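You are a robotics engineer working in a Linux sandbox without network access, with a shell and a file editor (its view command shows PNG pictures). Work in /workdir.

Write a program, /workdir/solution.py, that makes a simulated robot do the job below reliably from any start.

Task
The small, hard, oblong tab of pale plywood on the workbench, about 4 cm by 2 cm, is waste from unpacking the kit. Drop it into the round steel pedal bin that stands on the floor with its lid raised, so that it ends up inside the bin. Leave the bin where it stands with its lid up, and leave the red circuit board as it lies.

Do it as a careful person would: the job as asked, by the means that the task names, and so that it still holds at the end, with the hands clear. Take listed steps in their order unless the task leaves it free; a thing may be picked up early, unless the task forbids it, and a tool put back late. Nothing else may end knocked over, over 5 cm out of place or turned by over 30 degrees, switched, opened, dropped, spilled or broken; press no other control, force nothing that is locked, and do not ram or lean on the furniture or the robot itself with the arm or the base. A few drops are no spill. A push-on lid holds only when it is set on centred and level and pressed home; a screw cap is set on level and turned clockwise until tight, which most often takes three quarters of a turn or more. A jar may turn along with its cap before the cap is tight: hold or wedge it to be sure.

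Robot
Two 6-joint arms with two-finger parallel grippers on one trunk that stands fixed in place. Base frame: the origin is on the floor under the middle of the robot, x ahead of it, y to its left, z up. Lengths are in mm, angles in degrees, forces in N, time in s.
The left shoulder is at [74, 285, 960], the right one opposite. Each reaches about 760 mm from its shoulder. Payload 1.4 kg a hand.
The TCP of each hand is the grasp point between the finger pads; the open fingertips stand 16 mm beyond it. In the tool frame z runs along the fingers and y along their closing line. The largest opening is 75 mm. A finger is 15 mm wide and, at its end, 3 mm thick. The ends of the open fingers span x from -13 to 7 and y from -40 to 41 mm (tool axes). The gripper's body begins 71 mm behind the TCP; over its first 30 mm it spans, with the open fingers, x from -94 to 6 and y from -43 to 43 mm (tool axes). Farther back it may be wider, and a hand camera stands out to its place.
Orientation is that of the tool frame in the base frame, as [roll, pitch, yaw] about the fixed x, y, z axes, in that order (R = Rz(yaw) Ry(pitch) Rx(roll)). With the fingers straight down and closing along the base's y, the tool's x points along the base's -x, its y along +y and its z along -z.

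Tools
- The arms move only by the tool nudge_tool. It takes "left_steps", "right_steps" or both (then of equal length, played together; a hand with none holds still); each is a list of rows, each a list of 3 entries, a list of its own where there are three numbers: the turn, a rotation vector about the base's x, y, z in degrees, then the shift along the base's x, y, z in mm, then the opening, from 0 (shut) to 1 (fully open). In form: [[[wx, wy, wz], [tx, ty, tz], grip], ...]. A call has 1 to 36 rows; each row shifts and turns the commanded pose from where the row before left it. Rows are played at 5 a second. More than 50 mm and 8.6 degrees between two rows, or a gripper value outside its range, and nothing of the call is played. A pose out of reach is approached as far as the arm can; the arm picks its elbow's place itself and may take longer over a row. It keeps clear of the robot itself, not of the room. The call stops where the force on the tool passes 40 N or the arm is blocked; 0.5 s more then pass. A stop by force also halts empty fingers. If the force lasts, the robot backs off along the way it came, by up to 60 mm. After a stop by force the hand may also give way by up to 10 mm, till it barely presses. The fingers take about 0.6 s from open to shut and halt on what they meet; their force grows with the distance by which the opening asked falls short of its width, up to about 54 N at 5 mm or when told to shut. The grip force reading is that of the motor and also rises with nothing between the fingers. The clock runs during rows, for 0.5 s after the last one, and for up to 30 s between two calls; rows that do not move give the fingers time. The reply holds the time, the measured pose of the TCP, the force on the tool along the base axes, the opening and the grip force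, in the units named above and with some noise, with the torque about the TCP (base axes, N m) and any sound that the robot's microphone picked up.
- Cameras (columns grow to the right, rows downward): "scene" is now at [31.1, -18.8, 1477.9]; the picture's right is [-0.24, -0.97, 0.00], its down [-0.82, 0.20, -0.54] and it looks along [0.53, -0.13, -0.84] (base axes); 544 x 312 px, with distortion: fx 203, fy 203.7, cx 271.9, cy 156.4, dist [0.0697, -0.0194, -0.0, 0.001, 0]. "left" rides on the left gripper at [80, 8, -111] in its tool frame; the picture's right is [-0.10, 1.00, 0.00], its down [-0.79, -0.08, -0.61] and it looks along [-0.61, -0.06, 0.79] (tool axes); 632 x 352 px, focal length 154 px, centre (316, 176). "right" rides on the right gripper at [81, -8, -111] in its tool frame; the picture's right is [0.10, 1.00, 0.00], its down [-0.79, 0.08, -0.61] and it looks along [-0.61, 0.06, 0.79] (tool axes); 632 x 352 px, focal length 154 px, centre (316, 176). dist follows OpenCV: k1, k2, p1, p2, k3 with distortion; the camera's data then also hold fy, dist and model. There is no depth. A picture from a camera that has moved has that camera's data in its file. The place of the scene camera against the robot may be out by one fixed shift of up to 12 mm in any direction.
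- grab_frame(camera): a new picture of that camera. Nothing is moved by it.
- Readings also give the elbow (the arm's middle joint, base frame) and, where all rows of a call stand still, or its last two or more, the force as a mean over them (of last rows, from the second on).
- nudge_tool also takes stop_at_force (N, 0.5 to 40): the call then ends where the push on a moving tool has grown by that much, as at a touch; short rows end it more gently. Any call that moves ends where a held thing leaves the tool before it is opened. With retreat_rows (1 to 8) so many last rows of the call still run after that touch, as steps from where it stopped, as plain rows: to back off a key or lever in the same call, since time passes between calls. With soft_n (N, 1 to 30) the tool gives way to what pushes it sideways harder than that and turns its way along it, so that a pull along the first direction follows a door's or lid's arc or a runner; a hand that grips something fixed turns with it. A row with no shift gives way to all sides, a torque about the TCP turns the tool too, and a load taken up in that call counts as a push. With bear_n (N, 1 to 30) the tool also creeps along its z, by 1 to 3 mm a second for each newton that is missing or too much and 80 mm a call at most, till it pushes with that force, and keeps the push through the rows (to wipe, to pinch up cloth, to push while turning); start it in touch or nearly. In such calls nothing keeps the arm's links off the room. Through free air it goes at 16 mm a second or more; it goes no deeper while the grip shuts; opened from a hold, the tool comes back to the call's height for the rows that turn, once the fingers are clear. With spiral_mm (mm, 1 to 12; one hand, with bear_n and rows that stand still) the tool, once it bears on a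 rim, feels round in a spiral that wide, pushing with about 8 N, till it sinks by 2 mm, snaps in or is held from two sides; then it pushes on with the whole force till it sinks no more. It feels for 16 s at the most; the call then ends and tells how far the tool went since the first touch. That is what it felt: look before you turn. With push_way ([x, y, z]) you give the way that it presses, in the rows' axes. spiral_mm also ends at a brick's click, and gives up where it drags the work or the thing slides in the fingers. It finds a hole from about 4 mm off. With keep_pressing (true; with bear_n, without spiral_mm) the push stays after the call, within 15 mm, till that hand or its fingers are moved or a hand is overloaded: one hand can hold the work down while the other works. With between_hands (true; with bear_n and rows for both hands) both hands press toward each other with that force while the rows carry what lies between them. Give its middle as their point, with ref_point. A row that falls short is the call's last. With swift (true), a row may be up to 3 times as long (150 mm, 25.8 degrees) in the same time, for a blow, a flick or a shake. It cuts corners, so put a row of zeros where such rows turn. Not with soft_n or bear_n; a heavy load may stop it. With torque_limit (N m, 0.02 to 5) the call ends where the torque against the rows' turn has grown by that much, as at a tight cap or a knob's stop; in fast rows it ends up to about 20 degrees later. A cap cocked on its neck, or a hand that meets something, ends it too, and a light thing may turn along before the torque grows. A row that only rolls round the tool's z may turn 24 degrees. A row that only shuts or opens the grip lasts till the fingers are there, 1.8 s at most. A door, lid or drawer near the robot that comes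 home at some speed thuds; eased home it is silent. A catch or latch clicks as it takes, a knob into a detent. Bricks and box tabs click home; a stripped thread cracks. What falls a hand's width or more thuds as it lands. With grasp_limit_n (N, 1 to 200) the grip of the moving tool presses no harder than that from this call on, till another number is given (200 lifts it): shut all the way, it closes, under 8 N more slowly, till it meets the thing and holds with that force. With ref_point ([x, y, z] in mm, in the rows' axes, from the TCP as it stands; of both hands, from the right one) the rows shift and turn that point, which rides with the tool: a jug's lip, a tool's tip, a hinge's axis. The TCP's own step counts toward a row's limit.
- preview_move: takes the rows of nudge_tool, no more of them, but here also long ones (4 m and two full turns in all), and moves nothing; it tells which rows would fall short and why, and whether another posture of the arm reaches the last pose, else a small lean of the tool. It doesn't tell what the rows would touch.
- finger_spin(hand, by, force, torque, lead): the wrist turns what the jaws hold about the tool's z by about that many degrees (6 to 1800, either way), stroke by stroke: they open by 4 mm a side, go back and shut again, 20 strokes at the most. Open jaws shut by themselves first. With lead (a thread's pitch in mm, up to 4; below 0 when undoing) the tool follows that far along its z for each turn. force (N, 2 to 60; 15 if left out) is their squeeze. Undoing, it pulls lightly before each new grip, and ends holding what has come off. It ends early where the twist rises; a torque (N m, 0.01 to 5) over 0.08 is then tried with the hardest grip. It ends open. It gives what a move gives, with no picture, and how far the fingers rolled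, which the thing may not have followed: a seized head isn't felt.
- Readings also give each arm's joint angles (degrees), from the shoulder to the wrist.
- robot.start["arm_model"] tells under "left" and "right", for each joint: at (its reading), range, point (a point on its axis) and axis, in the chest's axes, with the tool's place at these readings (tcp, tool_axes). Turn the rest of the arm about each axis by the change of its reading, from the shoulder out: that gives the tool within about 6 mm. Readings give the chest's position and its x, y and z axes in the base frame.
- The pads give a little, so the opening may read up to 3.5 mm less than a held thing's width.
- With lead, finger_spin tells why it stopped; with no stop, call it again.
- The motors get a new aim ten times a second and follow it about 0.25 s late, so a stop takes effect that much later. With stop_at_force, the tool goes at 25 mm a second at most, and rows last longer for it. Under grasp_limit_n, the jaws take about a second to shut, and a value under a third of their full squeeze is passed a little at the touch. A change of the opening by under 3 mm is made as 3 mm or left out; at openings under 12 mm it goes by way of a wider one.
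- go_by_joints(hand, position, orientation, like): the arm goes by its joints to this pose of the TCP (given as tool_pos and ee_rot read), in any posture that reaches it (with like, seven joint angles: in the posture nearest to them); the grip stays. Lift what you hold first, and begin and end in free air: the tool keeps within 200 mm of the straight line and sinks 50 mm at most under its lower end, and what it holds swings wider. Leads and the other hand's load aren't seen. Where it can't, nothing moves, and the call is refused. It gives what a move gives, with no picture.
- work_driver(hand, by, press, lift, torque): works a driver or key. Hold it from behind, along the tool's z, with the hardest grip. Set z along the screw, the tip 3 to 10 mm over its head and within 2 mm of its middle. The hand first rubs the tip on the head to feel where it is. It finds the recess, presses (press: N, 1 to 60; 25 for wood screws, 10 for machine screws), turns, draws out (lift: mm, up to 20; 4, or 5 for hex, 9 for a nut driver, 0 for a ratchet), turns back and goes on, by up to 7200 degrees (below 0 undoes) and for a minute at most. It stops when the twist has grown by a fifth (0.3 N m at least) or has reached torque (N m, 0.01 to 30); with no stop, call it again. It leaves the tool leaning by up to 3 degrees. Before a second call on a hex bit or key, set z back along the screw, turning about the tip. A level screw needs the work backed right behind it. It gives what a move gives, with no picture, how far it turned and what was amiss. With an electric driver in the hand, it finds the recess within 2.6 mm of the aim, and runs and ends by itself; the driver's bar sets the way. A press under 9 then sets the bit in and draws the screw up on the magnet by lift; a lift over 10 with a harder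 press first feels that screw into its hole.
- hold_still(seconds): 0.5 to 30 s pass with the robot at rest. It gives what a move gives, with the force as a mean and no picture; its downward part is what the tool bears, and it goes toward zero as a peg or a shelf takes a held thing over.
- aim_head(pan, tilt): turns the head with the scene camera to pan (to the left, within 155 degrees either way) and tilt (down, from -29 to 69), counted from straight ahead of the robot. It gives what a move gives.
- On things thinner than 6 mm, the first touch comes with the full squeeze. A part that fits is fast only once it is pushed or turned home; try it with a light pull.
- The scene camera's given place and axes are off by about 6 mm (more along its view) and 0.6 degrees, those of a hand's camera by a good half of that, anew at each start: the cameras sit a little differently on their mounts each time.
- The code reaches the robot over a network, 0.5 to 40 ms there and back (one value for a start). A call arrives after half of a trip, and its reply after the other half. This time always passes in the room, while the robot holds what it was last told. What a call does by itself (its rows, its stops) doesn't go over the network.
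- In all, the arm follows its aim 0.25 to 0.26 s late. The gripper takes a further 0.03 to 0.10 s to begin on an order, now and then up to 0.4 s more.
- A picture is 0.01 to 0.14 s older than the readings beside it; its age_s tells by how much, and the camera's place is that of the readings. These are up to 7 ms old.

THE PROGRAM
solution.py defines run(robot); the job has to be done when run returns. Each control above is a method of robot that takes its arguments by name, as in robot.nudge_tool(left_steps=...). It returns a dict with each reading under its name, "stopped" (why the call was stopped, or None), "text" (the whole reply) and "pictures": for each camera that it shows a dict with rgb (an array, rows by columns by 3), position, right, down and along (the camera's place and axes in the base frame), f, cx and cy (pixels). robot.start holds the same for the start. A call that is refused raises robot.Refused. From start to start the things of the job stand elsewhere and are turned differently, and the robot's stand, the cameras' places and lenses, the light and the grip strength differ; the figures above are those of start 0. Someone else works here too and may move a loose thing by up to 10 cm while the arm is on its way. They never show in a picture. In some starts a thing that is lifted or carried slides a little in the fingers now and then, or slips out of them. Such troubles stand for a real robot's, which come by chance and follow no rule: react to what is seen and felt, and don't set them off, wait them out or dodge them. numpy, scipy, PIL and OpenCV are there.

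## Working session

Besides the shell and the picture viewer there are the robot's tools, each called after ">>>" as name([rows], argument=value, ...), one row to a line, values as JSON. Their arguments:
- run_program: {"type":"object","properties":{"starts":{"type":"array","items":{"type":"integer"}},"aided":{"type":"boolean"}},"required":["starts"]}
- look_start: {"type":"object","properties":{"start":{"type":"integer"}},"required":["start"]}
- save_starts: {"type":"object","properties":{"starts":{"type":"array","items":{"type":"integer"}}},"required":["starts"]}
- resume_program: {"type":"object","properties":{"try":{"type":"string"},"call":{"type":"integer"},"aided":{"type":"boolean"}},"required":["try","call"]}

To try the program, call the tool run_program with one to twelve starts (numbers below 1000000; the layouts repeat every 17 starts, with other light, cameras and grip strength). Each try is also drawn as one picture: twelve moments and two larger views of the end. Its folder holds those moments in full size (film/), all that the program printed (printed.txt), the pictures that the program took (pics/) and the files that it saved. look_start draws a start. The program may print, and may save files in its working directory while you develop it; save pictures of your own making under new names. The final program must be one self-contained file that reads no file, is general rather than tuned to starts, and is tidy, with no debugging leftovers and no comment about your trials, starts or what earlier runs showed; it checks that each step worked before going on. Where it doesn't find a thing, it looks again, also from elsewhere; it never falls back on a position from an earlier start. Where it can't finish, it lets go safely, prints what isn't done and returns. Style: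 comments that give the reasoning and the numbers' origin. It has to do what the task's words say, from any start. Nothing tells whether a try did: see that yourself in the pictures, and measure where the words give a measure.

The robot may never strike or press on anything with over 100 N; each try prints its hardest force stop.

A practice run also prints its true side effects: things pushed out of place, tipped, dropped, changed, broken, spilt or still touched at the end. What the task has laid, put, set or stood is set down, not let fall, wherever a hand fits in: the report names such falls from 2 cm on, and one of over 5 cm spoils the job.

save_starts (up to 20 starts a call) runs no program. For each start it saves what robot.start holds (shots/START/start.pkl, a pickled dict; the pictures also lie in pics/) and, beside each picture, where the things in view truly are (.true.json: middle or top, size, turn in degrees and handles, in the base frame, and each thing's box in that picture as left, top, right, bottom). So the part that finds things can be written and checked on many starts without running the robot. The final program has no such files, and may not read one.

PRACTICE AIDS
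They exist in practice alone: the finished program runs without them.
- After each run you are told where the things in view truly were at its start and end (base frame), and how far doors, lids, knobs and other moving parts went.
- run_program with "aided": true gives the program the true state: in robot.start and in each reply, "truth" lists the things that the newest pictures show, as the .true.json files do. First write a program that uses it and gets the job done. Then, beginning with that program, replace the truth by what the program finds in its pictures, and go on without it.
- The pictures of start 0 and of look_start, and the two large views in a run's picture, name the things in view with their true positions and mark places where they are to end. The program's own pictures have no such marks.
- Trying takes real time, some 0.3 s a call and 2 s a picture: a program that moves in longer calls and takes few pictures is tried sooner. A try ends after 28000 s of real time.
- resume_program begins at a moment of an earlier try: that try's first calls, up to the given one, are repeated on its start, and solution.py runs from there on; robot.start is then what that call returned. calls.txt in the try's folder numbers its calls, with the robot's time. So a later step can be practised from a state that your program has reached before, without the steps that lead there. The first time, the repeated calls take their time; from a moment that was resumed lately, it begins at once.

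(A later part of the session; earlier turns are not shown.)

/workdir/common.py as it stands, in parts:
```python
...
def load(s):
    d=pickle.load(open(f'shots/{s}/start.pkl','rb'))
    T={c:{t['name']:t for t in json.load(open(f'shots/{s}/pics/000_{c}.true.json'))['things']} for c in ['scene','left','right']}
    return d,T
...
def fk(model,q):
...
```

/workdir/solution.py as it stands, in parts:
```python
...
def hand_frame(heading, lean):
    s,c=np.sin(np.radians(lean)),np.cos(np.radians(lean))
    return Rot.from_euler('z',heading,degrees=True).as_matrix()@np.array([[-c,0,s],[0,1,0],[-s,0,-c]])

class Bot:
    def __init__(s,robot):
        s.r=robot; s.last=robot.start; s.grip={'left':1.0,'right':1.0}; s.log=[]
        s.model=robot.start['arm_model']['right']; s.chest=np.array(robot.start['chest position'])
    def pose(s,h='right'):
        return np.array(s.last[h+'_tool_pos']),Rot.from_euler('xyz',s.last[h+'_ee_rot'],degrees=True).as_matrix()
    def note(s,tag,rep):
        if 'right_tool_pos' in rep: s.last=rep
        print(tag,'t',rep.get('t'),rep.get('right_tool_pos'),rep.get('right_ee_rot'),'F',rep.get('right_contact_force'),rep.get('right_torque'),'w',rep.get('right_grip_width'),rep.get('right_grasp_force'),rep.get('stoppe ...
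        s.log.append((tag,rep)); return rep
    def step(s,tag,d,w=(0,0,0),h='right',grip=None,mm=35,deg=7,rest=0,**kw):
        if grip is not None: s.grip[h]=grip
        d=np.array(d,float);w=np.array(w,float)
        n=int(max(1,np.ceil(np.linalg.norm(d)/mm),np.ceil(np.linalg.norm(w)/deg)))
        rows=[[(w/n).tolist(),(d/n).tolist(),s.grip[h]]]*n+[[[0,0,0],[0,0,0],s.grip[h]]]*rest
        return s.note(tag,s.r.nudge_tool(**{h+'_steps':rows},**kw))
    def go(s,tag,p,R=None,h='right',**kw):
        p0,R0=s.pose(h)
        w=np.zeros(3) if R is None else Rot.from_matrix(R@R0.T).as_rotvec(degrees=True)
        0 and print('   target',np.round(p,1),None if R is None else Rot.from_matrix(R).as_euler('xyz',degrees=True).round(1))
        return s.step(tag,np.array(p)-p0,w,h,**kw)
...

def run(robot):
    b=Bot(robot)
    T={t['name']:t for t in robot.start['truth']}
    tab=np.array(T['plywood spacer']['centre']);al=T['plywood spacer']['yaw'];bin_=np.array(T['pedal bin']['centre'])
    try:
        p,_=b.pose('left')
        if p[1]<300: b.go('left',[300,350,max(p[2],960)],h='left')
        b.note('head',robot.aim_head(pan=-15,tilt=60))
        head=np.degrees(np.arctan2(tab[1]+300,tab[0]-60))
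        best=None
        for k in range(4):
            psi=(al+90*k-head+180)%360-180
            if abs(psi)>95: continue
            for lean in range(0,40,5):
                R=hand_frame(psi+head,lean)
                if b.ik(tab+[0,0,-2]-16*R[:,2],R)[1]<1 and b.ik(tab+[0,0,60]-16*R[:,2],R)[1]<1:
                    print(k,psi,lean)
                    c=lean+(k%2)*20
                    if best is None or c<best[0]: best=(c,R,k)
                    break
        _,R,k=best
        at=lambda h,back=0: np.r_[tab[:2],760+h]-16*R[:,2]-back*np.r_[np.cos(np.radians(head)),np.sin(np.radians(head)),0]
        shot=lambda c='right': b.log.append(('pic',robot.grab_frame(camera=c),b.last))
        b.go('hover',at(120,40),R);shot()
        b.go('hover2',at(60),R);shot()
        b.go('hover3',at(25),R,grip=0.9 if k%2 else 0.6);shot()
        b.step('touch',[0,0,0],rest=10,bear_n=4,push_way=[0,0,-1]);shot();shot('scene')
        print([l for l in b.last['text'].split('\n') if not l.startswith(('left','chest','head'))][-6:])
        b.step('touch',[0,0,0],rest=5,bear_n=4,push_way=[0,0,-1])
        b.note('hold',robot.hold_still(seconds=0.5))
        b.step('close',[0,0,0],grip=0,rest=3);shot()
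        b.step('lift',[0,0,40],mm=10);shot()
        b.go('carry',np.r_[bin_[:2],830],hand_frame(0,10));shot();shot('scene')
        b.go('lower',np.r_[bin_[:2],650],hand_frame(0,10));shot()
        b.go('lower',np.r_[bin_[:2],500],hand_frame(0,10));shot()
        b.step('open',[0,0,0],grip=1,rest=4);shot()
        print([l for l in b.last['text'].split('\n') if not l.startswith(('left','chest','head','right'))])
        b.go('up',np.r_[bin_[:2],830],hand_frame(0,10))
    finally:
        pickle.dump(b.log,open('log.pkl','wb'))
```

>>> run_program(starts=[1,2], aided=true)

```text
start 1: the program ran to its end; ended at 27 s after 26 calls; force stops 0; side effects: ply spacer was dropped, not set down; picture: runs/005_start1/film.png
truly, at the start (base frame, mm): plywood spacer middle [571.0, -53.0, 762.0], turned 82.0 degrees; pedal bin middle [475.0, -389.0, 172.0], turned -140.0 degrees; heater board middle [511.0, 86.0, 761.0], turned -43.0 degrees
truly, at the end (base frame, mm): plywood spacer middle [493.0, -388.0, 26.0], turned 1.0 degrees; pedal bin middle [475.0, -389.0, 172.0], turned -140.0 degrees; heater board middle [511.0, 86.0, 761.0], turned -43.0 degrees; pedal bin lid middle [570.0, -502.0, 474.0], turned to 94.0 degrees (shut 0.0, open 94.0)
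truly, parts that move: hot plate dial turns from 0 (shut) to 240 (open) degrees: 0 at the start, 0 to 0 on the way, 0 at the end; hot plate switch slides from 0 (shut) to 12 (open) mm: 0 at the start, 0 to 0 on the way, 0 at the end; pedal bin lid turns from 0 (shut) to 94 (open) degrees: 94 at the start, 94 to 94 on the way, 94 at the end
head t 1.2 [366.6, -371.3, 921.7] [179.7, 0.3, -179.4] F [-0.9, 0.1, -0.3] [0.02, -0.01, -0.01] w 75.1 0.0 None
0 56.202458665865436 35
3 -33.797541334134564 30
hover t 4.7 [534.6, -82.1, 897.6] [-179.6, 34.9, -98.2] F [-3.1, -1.6, -0.9] [0.0, 0.0, 0.01] w 75.1 0.0 None
hover2 t 5.8 [572.1, -62.2, 834.3] [-179.0, 35.5, -97.4] F [-12.2, -3.7, -1.4] [-0.02, -0.09, 0.04] w 75.1 0.1 None
hover3 t 6.7 [568.3, -61.6, 798.7] [178.9, 34.7, -98.4] F [-6.7, -2.6, 1.3] [0.0, 0.03, -0.01] w 45.1 0.0 None
touch t 9.5 [571.0, -60.4, 779.7] [179.6, 35.1, -98.0] F [0.1, -0.1, 4.3] [-0.1, -0.03, -0.05] w 44.8 0.0 None
['right_torque: [-0.1, -0.03, -0.05]', 'right_grip_width: 44.8', 'right_grasp_force: 0.0', 'right_joint angles: [19.7, 68.0, 0.0, 46.5, 47.7, 59.2, -57.5]', 'right_elbow: [309.1, -211.0, 1058.9]', "right joints allow a turn about the tool's z of: [40.0, -60.0]"]
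touch t 11.2 [571.0, -60.4, 779.2] [179.5, 35.1, -98.2] F [-1.7, -1.9, 5.3] [-0.19, -0.06, -0.01] w 44.8 0.1 None
hold t 12.2 [571.0, -60.4, 779.2] [179.5, 35.1, -98.2] F [-0.9, -1.3, 6.6] [-0.13, -0.1, -0.02] w 44.8 0.0 None
close t 13.9 [578.6, -59.3, 779.1] [-178.3, 35.8, -96.9] F [-4.9, -2.1, 3.7] [-0.12, 0.04, -0.06] w 20.5 59.9 None
lift t 15.3 [562.6, -62.8, 782.3] [177.5, 34.0, -99.2] F [0.3, -0.3, -4.0] [0.03, -0.09, 0.01] w 20.5 60.4 None
carry t 18.4 [476.6, -385.3, 836.9] [-179.6, 10.0, -179.0] F [5.5, -0.6, -1.9] [0.04, 0.0, 0.08] w 20.5 60.3 None
lower t 20.2 [476.8, -388.2, 661.6] [-179.6, 10.5, -179.9] F [-5.7, 1.7, 2.2] [0.02, 0.02, 0.03] w 20.5 60.2 None
lower t 21.7 [479.8, -391.2, 502.2] [-179.9, 10.8, 179.7] F [-6.0, 1.2, 6.9] [-0.02, 0.0, -0.03] w 20.5 60.0 None
open t 24.9 [480.8, -390.6, 502.9] [-179.8, 10.9, 179.9] F [0.7, 0.7, 0.4] [0.0, 0.02, 0.01] w 74.8 0.0 None
['t: 24.9', 'heard: thud']
up t 27.4 [466.9, -387.5, 816.6] [179.7, 8.5, 179.5] F [-2.4, 1.2, -2.2] [-0.02, -0.06, -0.02] w 74.8 0.1 None

start 2: the program ran to its end; ended at 25 s after 26 calls; force stops 0; side effects: ply spacer was dropped, not set down; picture: runs/005_start2/film.png
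truly, at the start (base frame, mm): plywood spacer middle [440.0, 39.0, 762.0], turned -11.0 degrees; pedal bin middle [470.0, -221.0, 172.0], turned -138.0 degrees; heater board middle [562.0, 209.0, 761.0], turned 126.0 degrees; brass wool tip cleaner middle [685.0, 405.0, 781.0], turned -90.0 degrees; solder wick reel middle [683.0, 294.0, 764.0], turned -80.0 degrees; iron rest middle [740.0, 485.0, 793.0], turned -90.0 degrees
truly, at the end (base frame, mm): plywood spacer middle [473.0, -222.0, 26.0], turned -2.0 degrees; pedal bin middle [470.0, -221.0, 172.0], turned -138.0 degrees; heater board middle [562.0, 209.0, 761.0], turned 126.0 degrees; hot plate dial middle [692.0, 28.0, 812.0], turned to 0.0 degrees (shut 0.0, open 240.0); brass wool tip cleaner middle [685.0, 405.0, 781.0], turned -90.0 degrees; pedal bin lid middle [569.0, -331.0, 474.0], turned to 94.0 degrees (shut 0.0, open 94.0); solder wick reel middle [683.0, 294.0, 764.0], turned -80.0 degrees; hot plate switch middle [676.0, 110.0, 812.0], slid to 0.0 (shut 0.0, open 12.0); iron rest middle [740.0, 485.0, 793.0], turned -90.0 degrees; reflow hot plate middle [760.0, 60.0, 792.0], turned -90.0 degrees
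truly, parts that move: hot plate dial turns from 0 (shut) to 240 (open) degrees: 0 at the start, 0 to 0 on the way, 0 at the end; hot plate switch slides from 0 (shut) to 12 (open) mm: 0 at the start, 0 to 0 on the way, 0 at the end; pedal bin lid turns from 0 (shut) to 94 (open) degrees: 94 at the start, 94 to 94 on the way, 94 at the end
head t 1.1 [345.6, -272.5, 921.5] [-179.8, 0.2, -180.0] F [0.3, 1.2, 0.9] [0.01, -0.02, -0.03] w 75.0 0.1 None
0 -52.73632030503089 10
1 37.26367969496911 10
hover t 3.6 [406.8, 12.9, 900.0] [179.7, 9.9, 169.3] F [-9.0, -7.7, -2.2] [0.07, -0.02, 0.07] w 75.0 0.1 None
hover2 t 4.8 [437.9, 40.3, 835.2] [179.9, 10.2, 168.7] F [-8.7, -8.2, -0.7] [0.09, 0.01, 0.07] w 75.0 0.0 None
hover3 t 5.6 [439.0, 39.4, 803.9] [179.7, 10.2, 168.5] F [-0.8, 1.2, 1.0] [-0.04, 0.01, -0.05] w 44.9 0.1 None
touch t 8.3 [439.3, 40.8, 779.3] [179.6, 10.3, 168.6] F [2.3, 2.8, 4.2] [0.05, -0.06, -0.05] w 44.9 0.0 None
['right_torque: [0.05, -0.06, -0.05]', 'right_grip_width: 44.9', 'right_grasp_force: 0.0', 'right_joint angles: [40.7, 65.6, 0.0, 48.4, 59.3, 97.9, 51.6]', 'right_elbow: [257.9, -129.9, 1069.0]', "right joints allow a turn about the tool's z of: [60.0, -170.0]"]
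touch t 10.1 [439.3, 40.8, 779.0] [179.6, 10.3, 168.6] F [3.3, 2.7, 6.0] [-0.1, 0.03, -0.06] w 44.9 0.0 None
hold t 11.1 [439.3, 40.8, 779.0] [179.6, 10.3, 168.6] F [2.8, 2.6, 5.5] [-0.1, 0.05, -0.05] w 44.9 0.0 None
close t 12.7 [439.6, 41.1, 779.1] [179.5, 10.5, 168.7] F [1.4, 1.6, 5.8] [-0.13, 0.1, -0.05] w 20.6 53.4 None
lift t 14.0 [433.7, 35.4, 790.9] [-178.7, 9.1, 169.0] F [-2.8, -2.9, -1.6] [0.01, -0.05, 0.0] w 20.6 52.7 None
carry t 16.1 [471.8, -217.8, 833.7] [179.3, 10.4, 179.8] F [4.9, 1.3, 0.9] [-0.06, 0.04, -0.06] w 20.6 53.0 None
lower t 18.0 [467.3, -219.2, 657.2] [179.6, 10.0, -179.8] F [-3.5, -1.0, 3.1] [0.03, 0.09, 0.01] w 20.6 52.8 None
lower t 19.5 [475.0, -220.6, 502.3] [179.8, 10.5, -179.9] F [-5.3, 0.5, 5.5] [0.05, 0.09, -0.01] w 20.6 53.5 None
open t 22.3 [475.9, -219.9, 502.9] [179.8, 10.5, -179.9] F [-2.4, 0.4, 1.4] [-0.01, -0.03, -0.01] w 75.0 0.1 None
['t: 22.3', 'heard: thud']
up t 24.9 [465.3, -223.9, 819.6] [-179.7, 9.2, 179.9] F [1.4, 0.9, -2.7] [0.04, -0.05, -0.01] w 75.0 0.0 None
```

```bash
cd /workdir && cat > mont.py <<'E'
import sys,glob,cv2,numpy as np
out,cols,scale=sys.argv[1],int(sys.argv[2]),float(sys.argv[3])
fs=sys.argv[4:]
ims=[]
for f in fs:
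    im=cv2.imread(f);im=cv2.resize(im,(int(632*scale),int(352*scale)),interpolation=cv2.INTER_AREA if scale<1 else cv2.INTER_CUBIC)
    cv2.putText(im,f.replace('runs/','').replace('pics/','').replace('.png',''),(4,14),0,0.45,(0,255,255),1);ims.append(im)
while len(ims)%cols: ims.append(ims[0]*0)
cv2.imwrite(out,np.vstack([np.hstack(ims[i:i+cols]) for i in range(0,len(ims),cols)]))
E
python3 mont.py pics/m.png 3 1 $(ls runs/005_start1/pics/*right.png | tail -n +2 | head -9); python3 mont.py pics/m2.png 3 1 $(ls runs/005_start2/pics/*right.png | tail -n +3 | head -9)
```

```text
(no output)
```

View /workdir/pics/m.png

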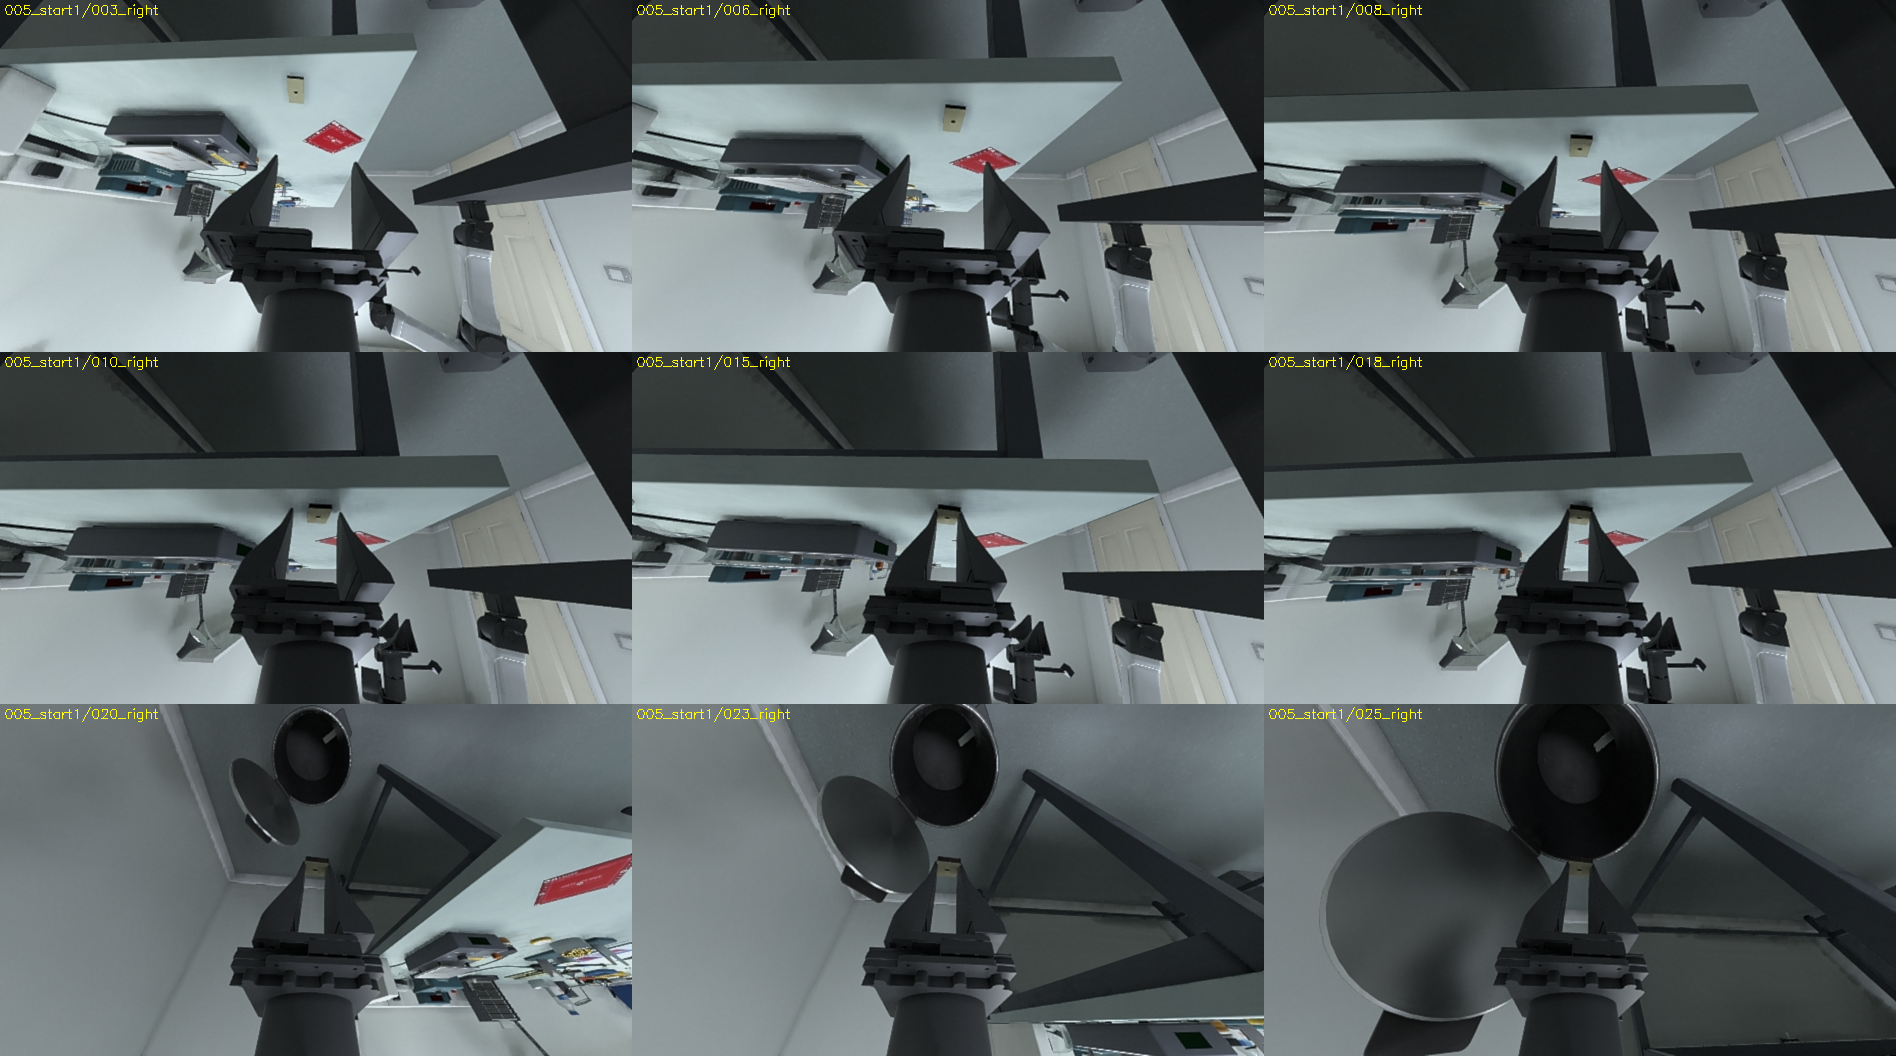

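View /workdir/pics/m2.png

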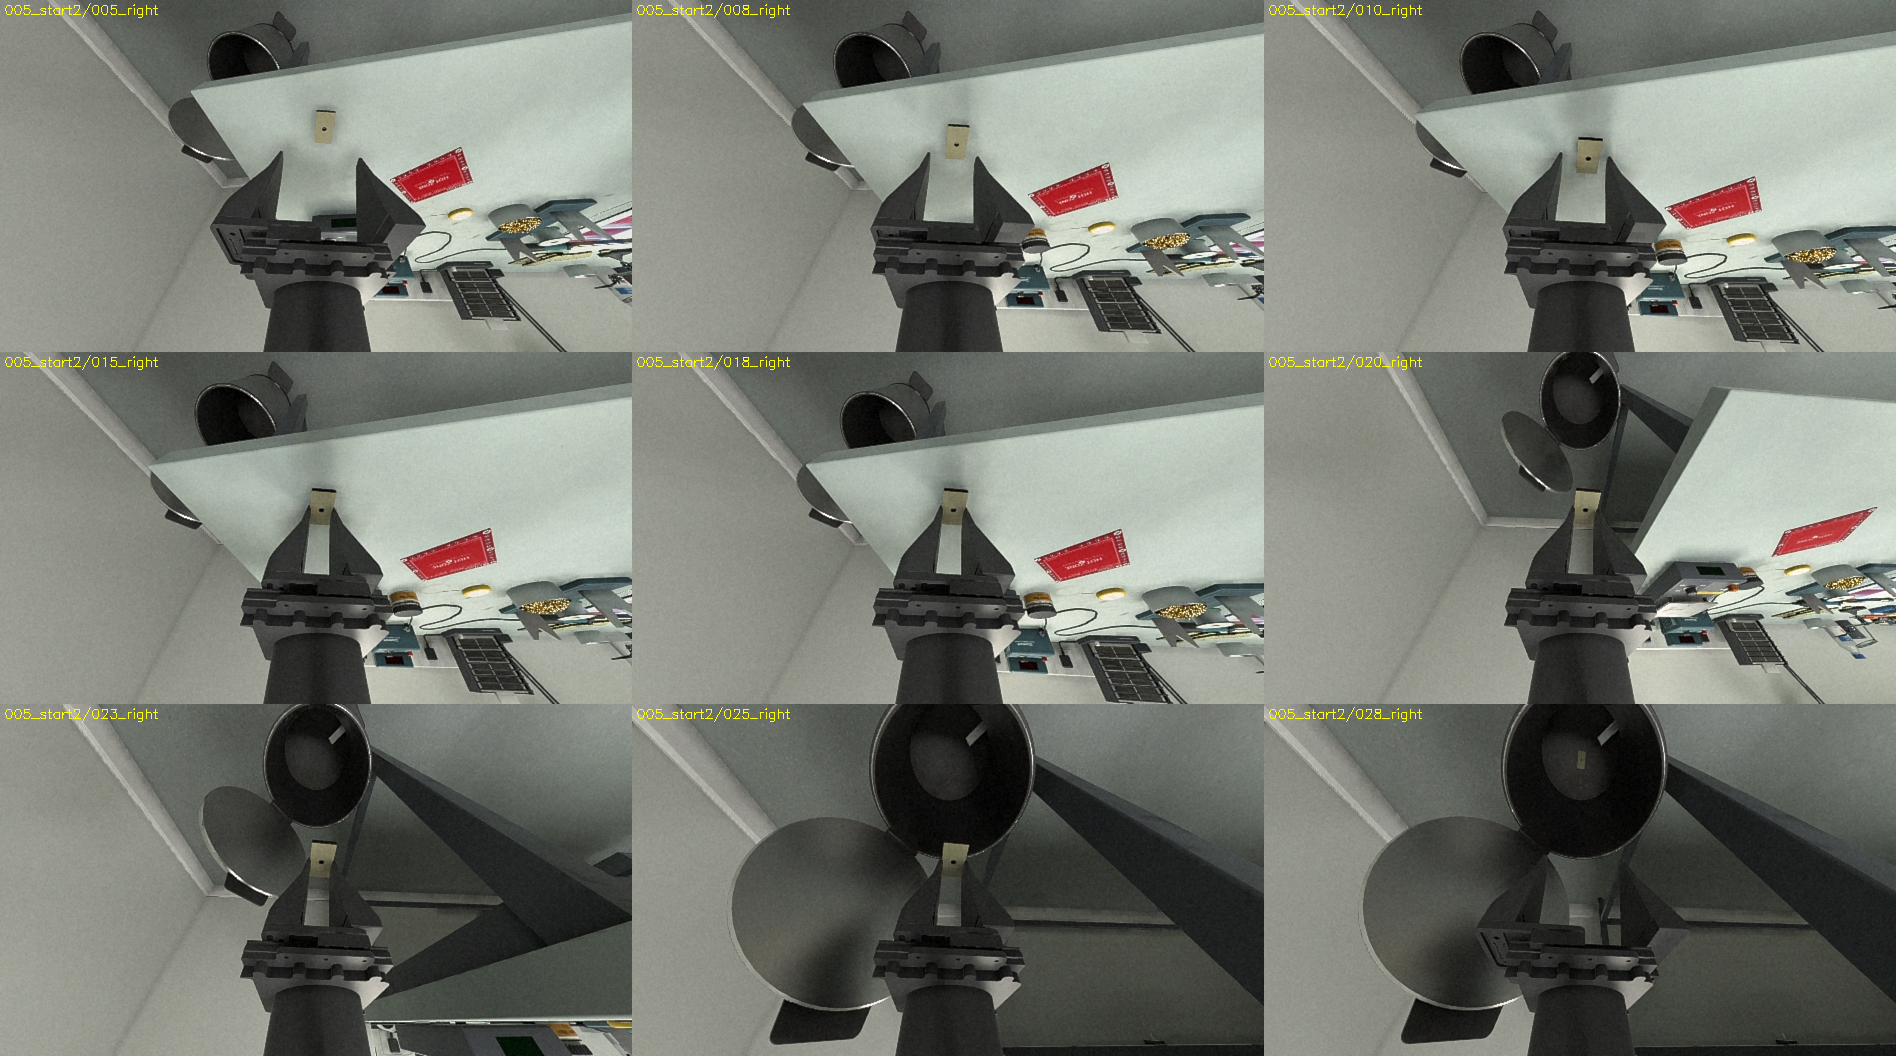

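```bash
cd /workdir && cp solution.py aided1.py && python3 - <<'E'
s=open('/workdir/solution.py').read()
s=s.replace("""        b.go('lower',np.r_[bin_[:2],500],hand_frame(0,10));shot()
""","""        hd=np.degrees(np.arctan2(bin_[1]+300,bin_[0]-60))
        b.go('lower',np.r_[bin_[:2],500],hand_frame(hd,10));shot()
        b.go('lower',np.r_[bin_[:2],400],hand_frame(hd,10),mm=15)
        b.go('lower',np.r_[bin_[:2],335],hand_frame(hd,10),mm=10);shot();print(b.last['right_joint angles'])
""")
s=s.replace("b.step('lift',[0,0,40],mm=10)","b.step('lift',[0,0,70],mm=10)")
open('/workdir/solution.py','w').write(s)
E
```

```text
(no output)
```

>>> run_program(starts=[4], aided=true)

```text
start 4: the program ran to its end; ended at 31 s after 29 calls; force stops 0; side effects: none; picture: runs/006_start4/film.png
truly, at the start (base frame, mm): plywood spacer middle [525.0, -55.0, 762.0], turned -117.0 degrees; pedal bin middle [355.0, -350.0, 172.0], turned -7.0 degrees; heater board middle [473.0, 107.0, 761.0], turned 31.0 degrees; brass wool tip cleaner middle [685.0, 405.0, 781.0], turned -90.0 degrees; solder wick reel middle [683.0, 294.0, 764.0], turned -80.0 degrees; iron rest middle [740.0, 485.0, 793.0], turned -90.0 degrees; flux jar lid middle [700.0, 180.0, 792.0], turned -90.0 degrees; flux jar middle [700.0, 180.0, 777.0], turned -90.0 degrees; hot plate switch middle [676.0, 110.0, 812.0], slid to 0.0 (shut 0.0, open 12.0)
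truly, at the end (base frame, mm): plywood spacer middle [368.0, -349.0, 26.0], turned 168.0 degrees; pedal bin middle [355.0, -350.0, 172.0], turned -7.0 degrees; heater board middle [473.0, 107.0, 761.0], turned 31.0 degrees; brass wool tip cleaner middle [685.0, 405.0, 781.0], turned -90.0 degrees; solder wick reel middle [683.0, 294.0, 764.0], turned -80.0 degrees; pedal bin lid middle [373.0, -203.0, 474.0], turned to 94.0 degrees (shut 0.0, open 94.0); iron rest middle [740.0, 485.0, 793.0], turned -90.0 degrees; flux jar lid middle [700.0, 180.0, 792.0], turned -90.0 degrees; flux jar middle [700.0, 180.0, 777.0], turned -90.0 degrees; hot plate switch middle [676.0, 110.0, 812.0], slid to 0.0 (shut 0.0, open 12.0)
truly, parts that move: hot plate switch slides from 0 (shut) to 12 (open) mm: 0 at the start, 0 to 0 on the way, 0 at the end; hot plate dial turns from 0 (shut) to 240 (open) degrees: 0 at the start, 0 to 0 on the way, 0 at the end; pedal bin lid turns from 0 (shut) to 94 (open) degrees: 94 at the start, 94 to 94 on the way, 94 at the end; pedal turns from 0 (shut) to 6 (open) degrees: -0 at the start, -0 to -0 on the way, -0 at the end
head t 1.1 [282.6, -356.4, 1013.8] [179.9, 0.6, -179.4] F [0.3, 0.0, 0.5] [-0.01, 0.02, 0.03] w 74.9 0.1 None
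1 -54.78392641220928 20
2 35.21607358779073 15
hover t 4.0 [488.8, -80.2, 898.9] [-179.3, 15.4, -117.3] F [-10.2, -5.9, -2.3] [-0.02, -0.07, -0.05] w 74.9 0.0 None
hover2 t 5.2 [521.1, -58.0, 834.4] [179.5, 14.7, -117.2] F [-13.1, -7.6, -1.3] [0.02, -0.07, -0.05] w 74.9 0.0 None
hover3 t 6.5 [521.4, -57.4, 796.8] [179.5, 14.6, -117.0] F [-4.2, -2.5, -0.4] [0.01, -0.01, -0.05] w 45.0 0.1 None
touch t 9.2 [525.4, -55.2, 781.5] [-179.8, 15.4, -116.8] F [-1.4, -0.2, 5.0] [-0.08, 0.05, 0.0] w 45.0 0.2 None
['right_torque: [-0.08, 0.05, 0.0]', 'right_grip_width: 45.0', 'right_grasp_force: 0.2', 'right_joint angles: [27.7, 65.1, 0.0, 49.0, 53.1, 81.2, -34.5]', 'right_elbow: [290.0, -179.1, 1071.0]', "right joints allow a turn about the tool's z of: [160.0, -80.0]"]
touch t 11.0 [525.6, -55.0, 781.2] [-179.8, 15.4, -116.8] F [5.0, 2.0, 6.0] [-0.1, 0.01, -0.06] w 45.0 0.1 None
hold t 12.1 [525.6, -55.0, 781.2] [-179.8, 15.4, -116.8] F [4.5, 2.6, 5.3] [-0.15, 0.08, -0.02] w 45.0 0.2 None
close t 13.6 [527.2, -55.0, 781.2] [-179.2, 15.7, -116.6] F [5.1, 1.7, 5.9] [-0.07, 0.16, -0.01] w 20.5 53.9 None
lift t 15.6 [519.9, -58.8, 822.5] [179.5, 14.0, -116.8] F [-1.7, -1.2, -1.7] [-0.02, -0.11, -0.01] w 20.5 54.1 None
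carry t 18.2 [356.8, -346.6, 839.1] [179.9, 10.5, -179.5] F [3.2, 0.8, 0.0] [0.0, 0.03, 0.08] w 20.5 53.8 None
lower t 20.0 [354.3, -349.9, 653.0] [-179.8, 10.4, 180.0] F [-2.2, 0.9, 2.9] [0.04, 0.05, 0.01] w 20.5 53.4 None
lower t 21.6 [358.1, -350.3, 503.1] [179.8, 10.2, 170.7] F [-1.0, 1.0, 4.3] [0.03, 0.03, 0.03] w 20.5 54.3 None
lower t 23.5 [358.3, -351.3, 398.5] [-180.0, 10.7, 170.1] F [-2.4, 1.3, 4.6] [0.03, -0.09, 0.08] w 20.5 54.1 None
lower t 25.3 [355.8, -350.9, 347.6] [-179.9, 9.8, 169.9] F [-2.5, 1.1, 5.9] [-0.03, -0.05, 0.02] w 20.5 54.0 None
[-9.7, 117.1, 0.0, 65.8, -12.7, 90.2, 0.4]
open t 27.2 [356.0, -350.9, 347.5] [-179.9, 9.8, 169.9] F [-0.7, -0.1, 2.4] [-0.04, -0.02, -0.03] w 74.5 0.1 None
['t: 27.2', 'heard: thud']
up t 30.6 [346.4, -349.7, 822.6] [-179.9, 8.7, 179.5] F [3.3, -1.3, -3.2] [-0.01, -0.07, -0.02] w 74.5 0.1 None
```

```bash
cd /workdir && cp solution.py aided2.py && tail -12 runs/006_start4/calls.txt && python3 - <<'E'
s=open('/workdir/aided2.py').read()
i=s.index('def run(robot)')
s=s[:i].replace("s.model=robot.start['arm_model']['right'];","")+'''def run(robot):
    b=Bot(robot);b.grip['right']=0
    b.go('lower',[355,-350,425],hand_frame(-10,10),mm=15)
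    b.step('open',[0,0,0],grip=1,rest=4)
    b.go('up',[355,-350,700])
'''
open('/workdir/solution.py','w').write(s)
E
cat > e3.py <<'E'
from common import *
from scipy.optimize import least_squares
d,T=load(1);m=d['arm_model']['right']
def hand_frame(heading, lean, side=0):
    s,c=np.sin(np.radians(lean)),np.cos(np.radians(lean))
    return Rot.from_euler('z',heading,degrees=True).as_matrix()@Rot.from_euler('x',side,degrees=True).as_matrix()@np.array([[-c,0,s],[0,1,0],[-s,0,-c]])
J=[0,1,3,4,5,6]
lo,hi=np.array(m['range']).T;lo[3]=15;hi[1]=117
def low(delta,lean,r):
    R=hand_frame(delta,lean)
    def f(q):
        a,b,_=fk(m,np.insert(q,2,0));a=a+14*b[:,2]
        return np.r_[a[0]-60-r,a[1]+300,a[2]*0.01,400*Rot.from_matrix(b@R.T).as_rotvec()]
    x=least_squares(f,[0,90,50,20,90,-delta],bounds=(lo[J],hi[J]));a,b,P=fk(m,np.insert(x.x,2,0))
    return int((a+14*b[:,2])[2]),x.x.round(),P[3].round(),P[4].round()
for r in (280,320,360,400,440,480,520):
    print(r,[(l,low(0,l,r)[0]) for l in (0,10,15,20,25,30,35,40,50)],low(0,25,r)[1:])
for s in range(17):
    d,T=load(s);t=T['right']['pedal bin'];c=t['centre'];h=np.degrees(np.arctan2(c[1]+300,c[0]-60))
    print(s,'r',round(np.hypot(c[0]-60,c[1]+300)),'lid rel',round((t['yaw']+90-h+180)%360-180),end=' | ')
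E
python3 e3.py
```

```text
18 18.2 s grab_frame
19 18.2 s grab_frame
20 20.0 s nudge_tool
21 20.0 s grab_frame
22 21.6 s nudge_tool
23 21.6 s grab_frame
24 23.5 s nudge_tool
25 25.3 s nudge_tool
26 25.3 s grab_frame
27 27.2 s nudge_tool
28 27.3 s grab_frame
29 30.6 s nudge_tool
280 [(0, 343), (10, 330), (15, 330), (20, 334), (25, 342), (30, 353), (35, 369), (40, 387), (50, 410)] (array([  0., 117.,  87., -49.,  90.,  -0.]), array([ 315., -300.,  840.]), array([ 273., -300.,  592.]))
320 [(0, 358), (10, 338), (15, 334), (20, 334), (25, 338), (30, 346), (35, 358), (40, 373), (50, 412)] (array([  0., 117.,  77., -39.,  90.,  -0.]), array([ 315., -300.,  840.]), array([ 312., -300.,  588.]))
360 [(0, 382), (10, 352), (15, 344), (20, 340), (25, 341), (30, 346), (35, 354), (40, 366), (50, 398)] (array([  0., 117.,  68., -30.,  90.,  -0.]), array([ 315., -300.,  840.]), array([ 352., -300.,  591.]))
400 [(0, 418), (10, 374), (15, 362), (20, 354), (25, 350), (30, 351), (35, 356), (40, 365), (50, 391)] (array([  0., 117.,  59., -21.,  90.,  -0.]), array([ 315., -300.,  840.]), array([ 392., -300.,  600.]))
440 [(0, 479), (10, 409), (15, 389), (20, 375), (25, 367), (30, 364), (35, 365), (40, 370), (50, 391)] (array([  0., 117.,  49., -11.,  90.,  -0.]), array([ 315., -300.,  840.]), array([ 432., -300.,  617.]))
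480 [(0, 592), (10, 466), (15, 431), (20, 408), (25, 393), (30, 385), (35, 382), (40, 383), (50, 397)] (array([  0., 117.,  38.,  -0.,  90.,  -0.]), array([ 315., -300.,  840.]), array([ 472., -300.,  643.]))
520 [(0, 702), (10, 569), (15, 504), (20, 461), (25, 433), (30, 417), (35, 407), (40, 404), (50, 410)] (array([  0., 117.,  25.,  13.,  90.,  -0.]), array([ 315., -300.,  840.]), array([ 512., -300.,  683.]))
0 r 376 lid rel 81 | 1 r 424 lid rel -38 | 2 r 418 lid rel -59 | 3 r 405 lid rel -163 | 4 r 299 lid rel 93 | 5 r 408 lid rel 36 | 6 r 392 lid rel 25 | 7 r 457 lid rel -154 | 8 r 378 lid rel -15 | 9 r 391 lid rel -61 | 10 r 373 lid rel 16 | 11 r 326 lid rel -26 | 12 r 363 lid rel -106 | 13 r 477 lid rel -75 | 14 r 401 lid rel 128 | 15 r 415 lid rel 72 | 16 r 423 lid rel -36 | 
```

>>> resume_program(try="006_start4", call=22)

```text
start 4: the program crashed; ended at 22 s after 0 calls; force stops 0; side effects: ply spacer is still touched; picture: runs/007_start4/film.png
truly, at the start (base frame, mm): plywood spacer middle [525.0, -55.0, 762.0], turned -117.0 degrees; pedal bin middle [355.0, -350.0, 172.0], turned -7.0 degrees; heater board middle [473.0, 107.0, 761.0], turned 31.0 degrees; brass wool tip cleaner middle [685.0, 405.0, 781.0], turned -90.0 degrees; solder wick reel middle [683.0, 294.0, 764.0], turned -80.0 degrees; iron rest middle [740.0, 485.0, 793.0], turned -90.0 degrees; flux jar lid middle [700.0, 180.0, 792.0], turned -90.0 degrees; flux jar middle [700.0, 180.0, 777.0], turned -90.0 degrees; hot plate switch middle [676.0, 110.0, 812.0], slid to 0.0 (shut 0.0, open 12.0)
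truly, at the end (base frame, mm): plywood spacer middle [368.0, -347.0, 489.0], turned 170.0 degrees; pedal bin middle [355.0, -350.0, 172.0], turned -7.0 degrees; heater board middle [473.0, 107.0, 761.0], turned 31.0 degrees; pedal bin lid middle [373.0, -203.0, 474.0], turned to 94.0 degrees (shut 0.0, open 94.0); brass wool tip cleaner middle [685.0, 405.0, 781.0], turned -90.0 degrees; solder wick reel middle [683.0, 294.0, 764.0], turned -80.0 degrees; iron rest middle [740.0, 485.0, 793.0], turned -90.0 degrees; flux jar lid middle [700.0, 180.0, 792.0], turned -90.0 degrees; flux jar middle [700.0, 180.0, 777.0], turned -90.0 degrees; hot plate switch middle [676.0, 110.0, 812.0], slid to 0.0 (shut 0.0, open 12.0)
truly, parts that move: hot plate switch slides from 0 (shut) to 12 (open) mm: 0 at the start, 0 to 0 on the way, 0 at the end; hot plate dial turns from 0 (shut) to 240 (open) degrees: 0 at the start, 0 to 0 on the way, 0 at the end; pedal bin lid turns from 0 (shut) to 94 (open) degrees: 94 at the start, 94 to 94 on the way, 94 at the end
Traceback (most recent call last):
  File "solution.py", line 12
    s.chest=np.array(robot.start['chest position'])
IndentationError: unexpected indent
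```

```bash
cd /workdir && sed -i '12s/^ */        /' solution.py && python3 -c "import solution"
```

```text
(no output)
```

>>> resume_program(try="006_start4", call=22)

```text
start 4: the program ran to its end; ended at 27 s after 3 calls; force stops 0; side effects: none; picture: runs/008_start4/film.png
truly, at the start (base frame, mm): plywood spacer middle [525.0, -55.0, 762.0], turned -117.0 degrees; pedal bin middle [355.0, -350.0, 172.0], turned -7.0 degrees; heater board middle [473.0, 107.0, 761.0], turned 31.0 degrees; brass wool tip cleaner middle [685.0, 405.0, 781.0], turned -90.0 degrees; solder wick reel middle [683.0, 294.0, 764.0], turned -80.0 degrees; iron rest middle [740.0, 485.0, 793.0], turned -90.0 degrees; flux jar lid middle [700.0, 180.0, 792.0], turned -90.0 degrees; flux jar middle [700.0, 180.0, 777.0], turned -90.0 degrees; hot plate switch middle [676.0, 110.0, 812.0], slid to 0.0 (shut 0.0, open 12.0)
truly, at the end (base frame, mm): plywood spacer middle [369.0, -349.0, 26.0], turned 168.0 degrees; pedal bin middle [355.0, -350.0, 172.0], turned -7.0 degrees; heater board middle [473.0, 107.0, 761.0], turned 31.0 degrees; pedal bin lid middle [373.0, -203.0, 474.0], turned to 94.0 degrees (shut 0.0, open 94.0); brass wool tip cleaner middle [685.0, 405.0, 781.0], turned -90.0 degrees; solder wick reel middle [683.0, 294.0, 764.0], turned -80.0 degrees; iron rest middle [740.0, 485.0, 793.0], turned -90.0 degrees; flux jar lid middle [700.0, 180.0, 792.0], turned -90.0 degrees; flux jar middle [700.0, 180.0, 777.0], turned -90.0 degrees; hot plate switch middle [676.0, 110.0, 812.0], slid to 0.0 (shut 0.0, open 12.0)
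truly, parts that move: hot plate switch slides from 0 (shut) to 12 (open) mm: 0 at the start, 0 to 0 on the way, 0 at the end; pedal bin lid turns from 0 (shut) to 94 (open) degrees: 94 at the start, 94 to 94 on the way, 94 at the end; pedal turns from 0 (shut) to 6 (open) degrees: -0 at the start, -0 to -0 on the way, -0 at the end
lower t 23.3 [356.7, -351.0, 422.9] [-179.8, 10.2, 169.6] F [-1.1, 0.0, 5.5] [0.04, -0.04, 0.11] w 20.5 54.0 None
open t 25.2 [357.2, -351.7, 423.0] [-179.9, 10.3, 169.6] F [0.0, -0.2, 2.6] [-0.02, 0.02, -0.02] w 74.5 0.0 None
up t 27.4 [350.8, -347.6, 694.6] [-179.9, 9.6, 169.4] F [0.9, -0.8, -3.4] [0.03, -0.06, 0.05] w 74.5 0.1 None
```

```bash
cd /workdir && sed -i 's/-350,425/-350,502/' solution.py
```

```text
(no output)
```

>>> resume_program(try="006_start4", call=22)

```text
start 4: the program ran to its end; ended at 26 s after 3 calls; force stops 0; side effects: ply spacer was dropped, not set down; picture: runs/009_start4/film.png
truly, at the start (base frame, mm): plywood spacer middle [525.0, -55.0, 762.0], turned -117.0 degrees; pedal bin middle [355.0, -350.0, 172.0], turned -7.0 degrees; heater board middle [473.0, 107.0, 761.0], turned 31.0 degrees; brass wool tip cleaner middle [685.0, 405.0, 781.0], turned -90.0 degrees; solder wick reel middle [683.0, 294.0, 764.0], turned -80.0 degrees; iron rest middle [740.0, 485.0, 793.0], turned -90.0 degrees; flux jar lid middle [700.0, 180.0, 792.0], turned -90.0 degrees; flux jar middle [700.0, 180.0, 777.0], turned -90.0 degrees; hot plate switch middle [676.0, 110.0, 812.0], slid to 0.0 (shut 0.0, open 12.0)
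truly, at the end (base frame, mm): plywood spacer middle [368.0, -349.0, 26.0], turned 167.0 degrees; pedal bin middle [355.0, -350.0, 172.0], turned -7.0 degrees; heater board middle [473.0, 107.0, 761.0], turned 31.0 degrees; pedal bin lid middle [373.0, -203.0, 474.0], turned to 94.0 degrees (shut 0.0, open 94.0); brass wool tip cleaner middle [685.0, 405.0, 781.0], turned -90.0 degrees; solder wick reel middle [683.0, 294.0, 764.0], turned -80.0 degrees; iron rest middle [740.0, 485.0, 793.0], turned -90.0 degrees; flux jar lid middle [700.0, 180.0, 792.0], turned -90.0 degrees; flux jar middle [700.0, 180.0, 777.0], turned -90.0 degrees; hot plate switch middle [676.0, 110.0, 812.0], slid to 0.0 (shut 0.0, open 12.0)
truly, parts that move: hot plate switch slides from 0 (shut) to 12 (open) mm: 0 at the start, 0 to 0 on the way, 0 at the end; pedal bin lid turns from 0 (shut) to 94 (open) degrees: 94 at the start, 94 to 94 on the way, 94 at the end
lower t 22.3 [357.5, -350.6, 501.4] [-180.0, 10.1, 169.7] F [0.4, 0.1, 3.2] [0.03, 0.04, 0.08] w 20.5 54.0 None
open t 24.2 [357.5, -351.4, 501.5] [-179.9, 10.2, 169.6] F [0.9, 0.6, 2.1] [0.01, -0.02, 0.0] w 74.5 0.0 None
up t 26.0 [351.3, -348.4, 692.6] [-179.9, 9.6, 169.5] F [2.9, -0.8, -2.7] [0.0, -0.05, 0.04] w 74.5 0.1 None
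```

```bash
cd /workdir && sed -i 's/-350,502/-350,452/' solution.py
```

```text
(no output)
```

>>> resume_program(try="006_start4", call=22)

```text
start 4: the program ran to its end; ended at 27 s after 3 calls; force stops 0; side effects: none; picture: runs/010_start4/film.png
truly, at the start (base frame, mm): plywood spacer middle [525.0, -55.0, 762.0], turned -117.0 degrees; pedal bin middle [355.0, -350.0, 172.0], turned -7.0 degrees; heater board middle [473.0, 107.0, 761.0], turned 31.0 degrees; brass wool tip cleaner middle [685.0, 405.0, 781.0], turned -90.0 degrees; solder wick reel middle [683.0, 294.0, 764.0], turned -80.0 degrees; iron rest middle [740.0, 485.0, 793.0], turned -90.0 degrees; flux jar lid middle [700.0, 180.0, 792.0], turned -90.0 degrees; flux jar middle [700.0, 180.0, 777.0], turned -90.0 degrees; hot plate switch middle [676.0, 110.0, 812.0], slid to 0.0 (shut 0.0, open 12.0)
truly, at the end (base frame, mm): plywood spacer middle [368.0, -349.0, 26.0], turned 167.0 degrees; pedal bin middle [355.0, -350.0, 172.0], turned -7.0 degrees; heater board middle [473.0, 107.0, 761.0], turned 31.0 degrees; pedal bin lid middle [373.0, -203.0, 474.0], turned to 94.0 degrees (shut 0.0, open 94.0); brass wool tip cleaner middle [685.0, 405.0, 781.0], turned -90.0 degrees; solder wick reel middle [683.0, 294.0, 764.0], turned -80.0 degrees; iron rest middle [740.0, 485.0, 793.0], turned -90.0 degrees; flux jar lid middle [700.0, 180.0, 792.0], turned -90.0 degrees; flux jar middle [700.0, 180.0, 777.0], turned -90.0 degrees; hot plate switch middle [676.0, 110.0, 812.0], slid to 0.0 (shut 0.0, open 12.0)
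truly, parts that move: hot plate switch slides from 0 (shut) to 12 (open) mm: 0 at the start, 0 to 0 on the way, 0 at the end; pedal bin lid turns from 0 (shut) to 94 (open) degrees: 94 at the start, 94 to 94 on the way, 94 at the end; pedal turns from 0 (shut) to 6 (open) degrees: -0 at the start, -0 to -0 on the way, -0 at the end
lower t 22.9 [354.9, -351.3, 451.3] [-179.8, 10.0, 169.6] F [-0.7, 0.4, 5.2] [0.03, 0.03, 0.04] w 20.5 54.0 None
open t 24.8 [357.1, -351.8, 451.6] [-179.8, 10.1, 169.7] F [0.7, 0.9, 2.5] [-0.01, -0.01, -0.04] w 74.5 0.0 None
up t 27.0 [350.4, -347.7, 692.1] [-179.8, 9.6, 169.5] F [3.0, -1.8, -4.1] [0.01, -0.08, 0.06] w 74.5 0.0 None
```

```bash
cd /workdir && python3 - <<'E'
s=open('/workdir/aided1.py').read()
s=s.replace("        print(tag,'t'","        tr={t['name']:t for t in rep.get('truth',[])}\n        if tag in('close','lift','carry','lower') or rep.get('stopped'): print(tag,rep.get('right_tool_pos'),rep.get('right_grip_width'),rep.get('stopped'))\n        0 and print(tag,'t'")
s=s.replace("                    print(k,psi,lean)\n","")
s=s.replace("shot=lambda c='right': b.log.append(('pic',robot.grab_frame(camera=c),b.last))","""def shot(c='right'):
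            r=robot.grab_frame(camera=c);b.log.append(('pic',r,b.last))
            tr={t['name']:t for t in r.get('truth',[])}
            if 'plywood spacer' in tr:
                t=tr['plywood spacer']
                if np.linalg.norm(t['centre']-tab)>3:
                    print('  tab',t['centre'],t['yaw'],t['tilt'],'in tool',((t['centre']-b.pose()[0])@b.pose()[1]).round())
                    tab[:]=t['centre']
        b.log.append(('pic',robot.start,robot.start))
        shot('scene');shot()""")
s=s.replace("b.step('lift',[0,0,40],mm=10)","b.step('lift',[0,0,80],mm=10)")
s=s.replace("        b.step('touch',[0,0,0],rest=5,bear_n=4,push_way=[0,0,-1])\n        b.note('hold',robot.hold_still(seconds=0.5))\n","")
import re
s='\n'.join(l for l in s.split('\n') if not l.strip().startswith('print([l'))
s=s.replace("hand_frame(0,10)","hand_frame(0,15)").replace("bin_[:2],500]","bin_[:2],560]")
s=s.replace("b.go('carry',np.r_[bin_[:2],830]","bin_[1]=min(bin_[1],-220);b.go('carry',np.r_[bin_[:2],850]")
open('/workdir/solution.py','w').write(s)
E
cp solution.py aided3.py; python3 -c "import solution"
```

```text
(no output)
```

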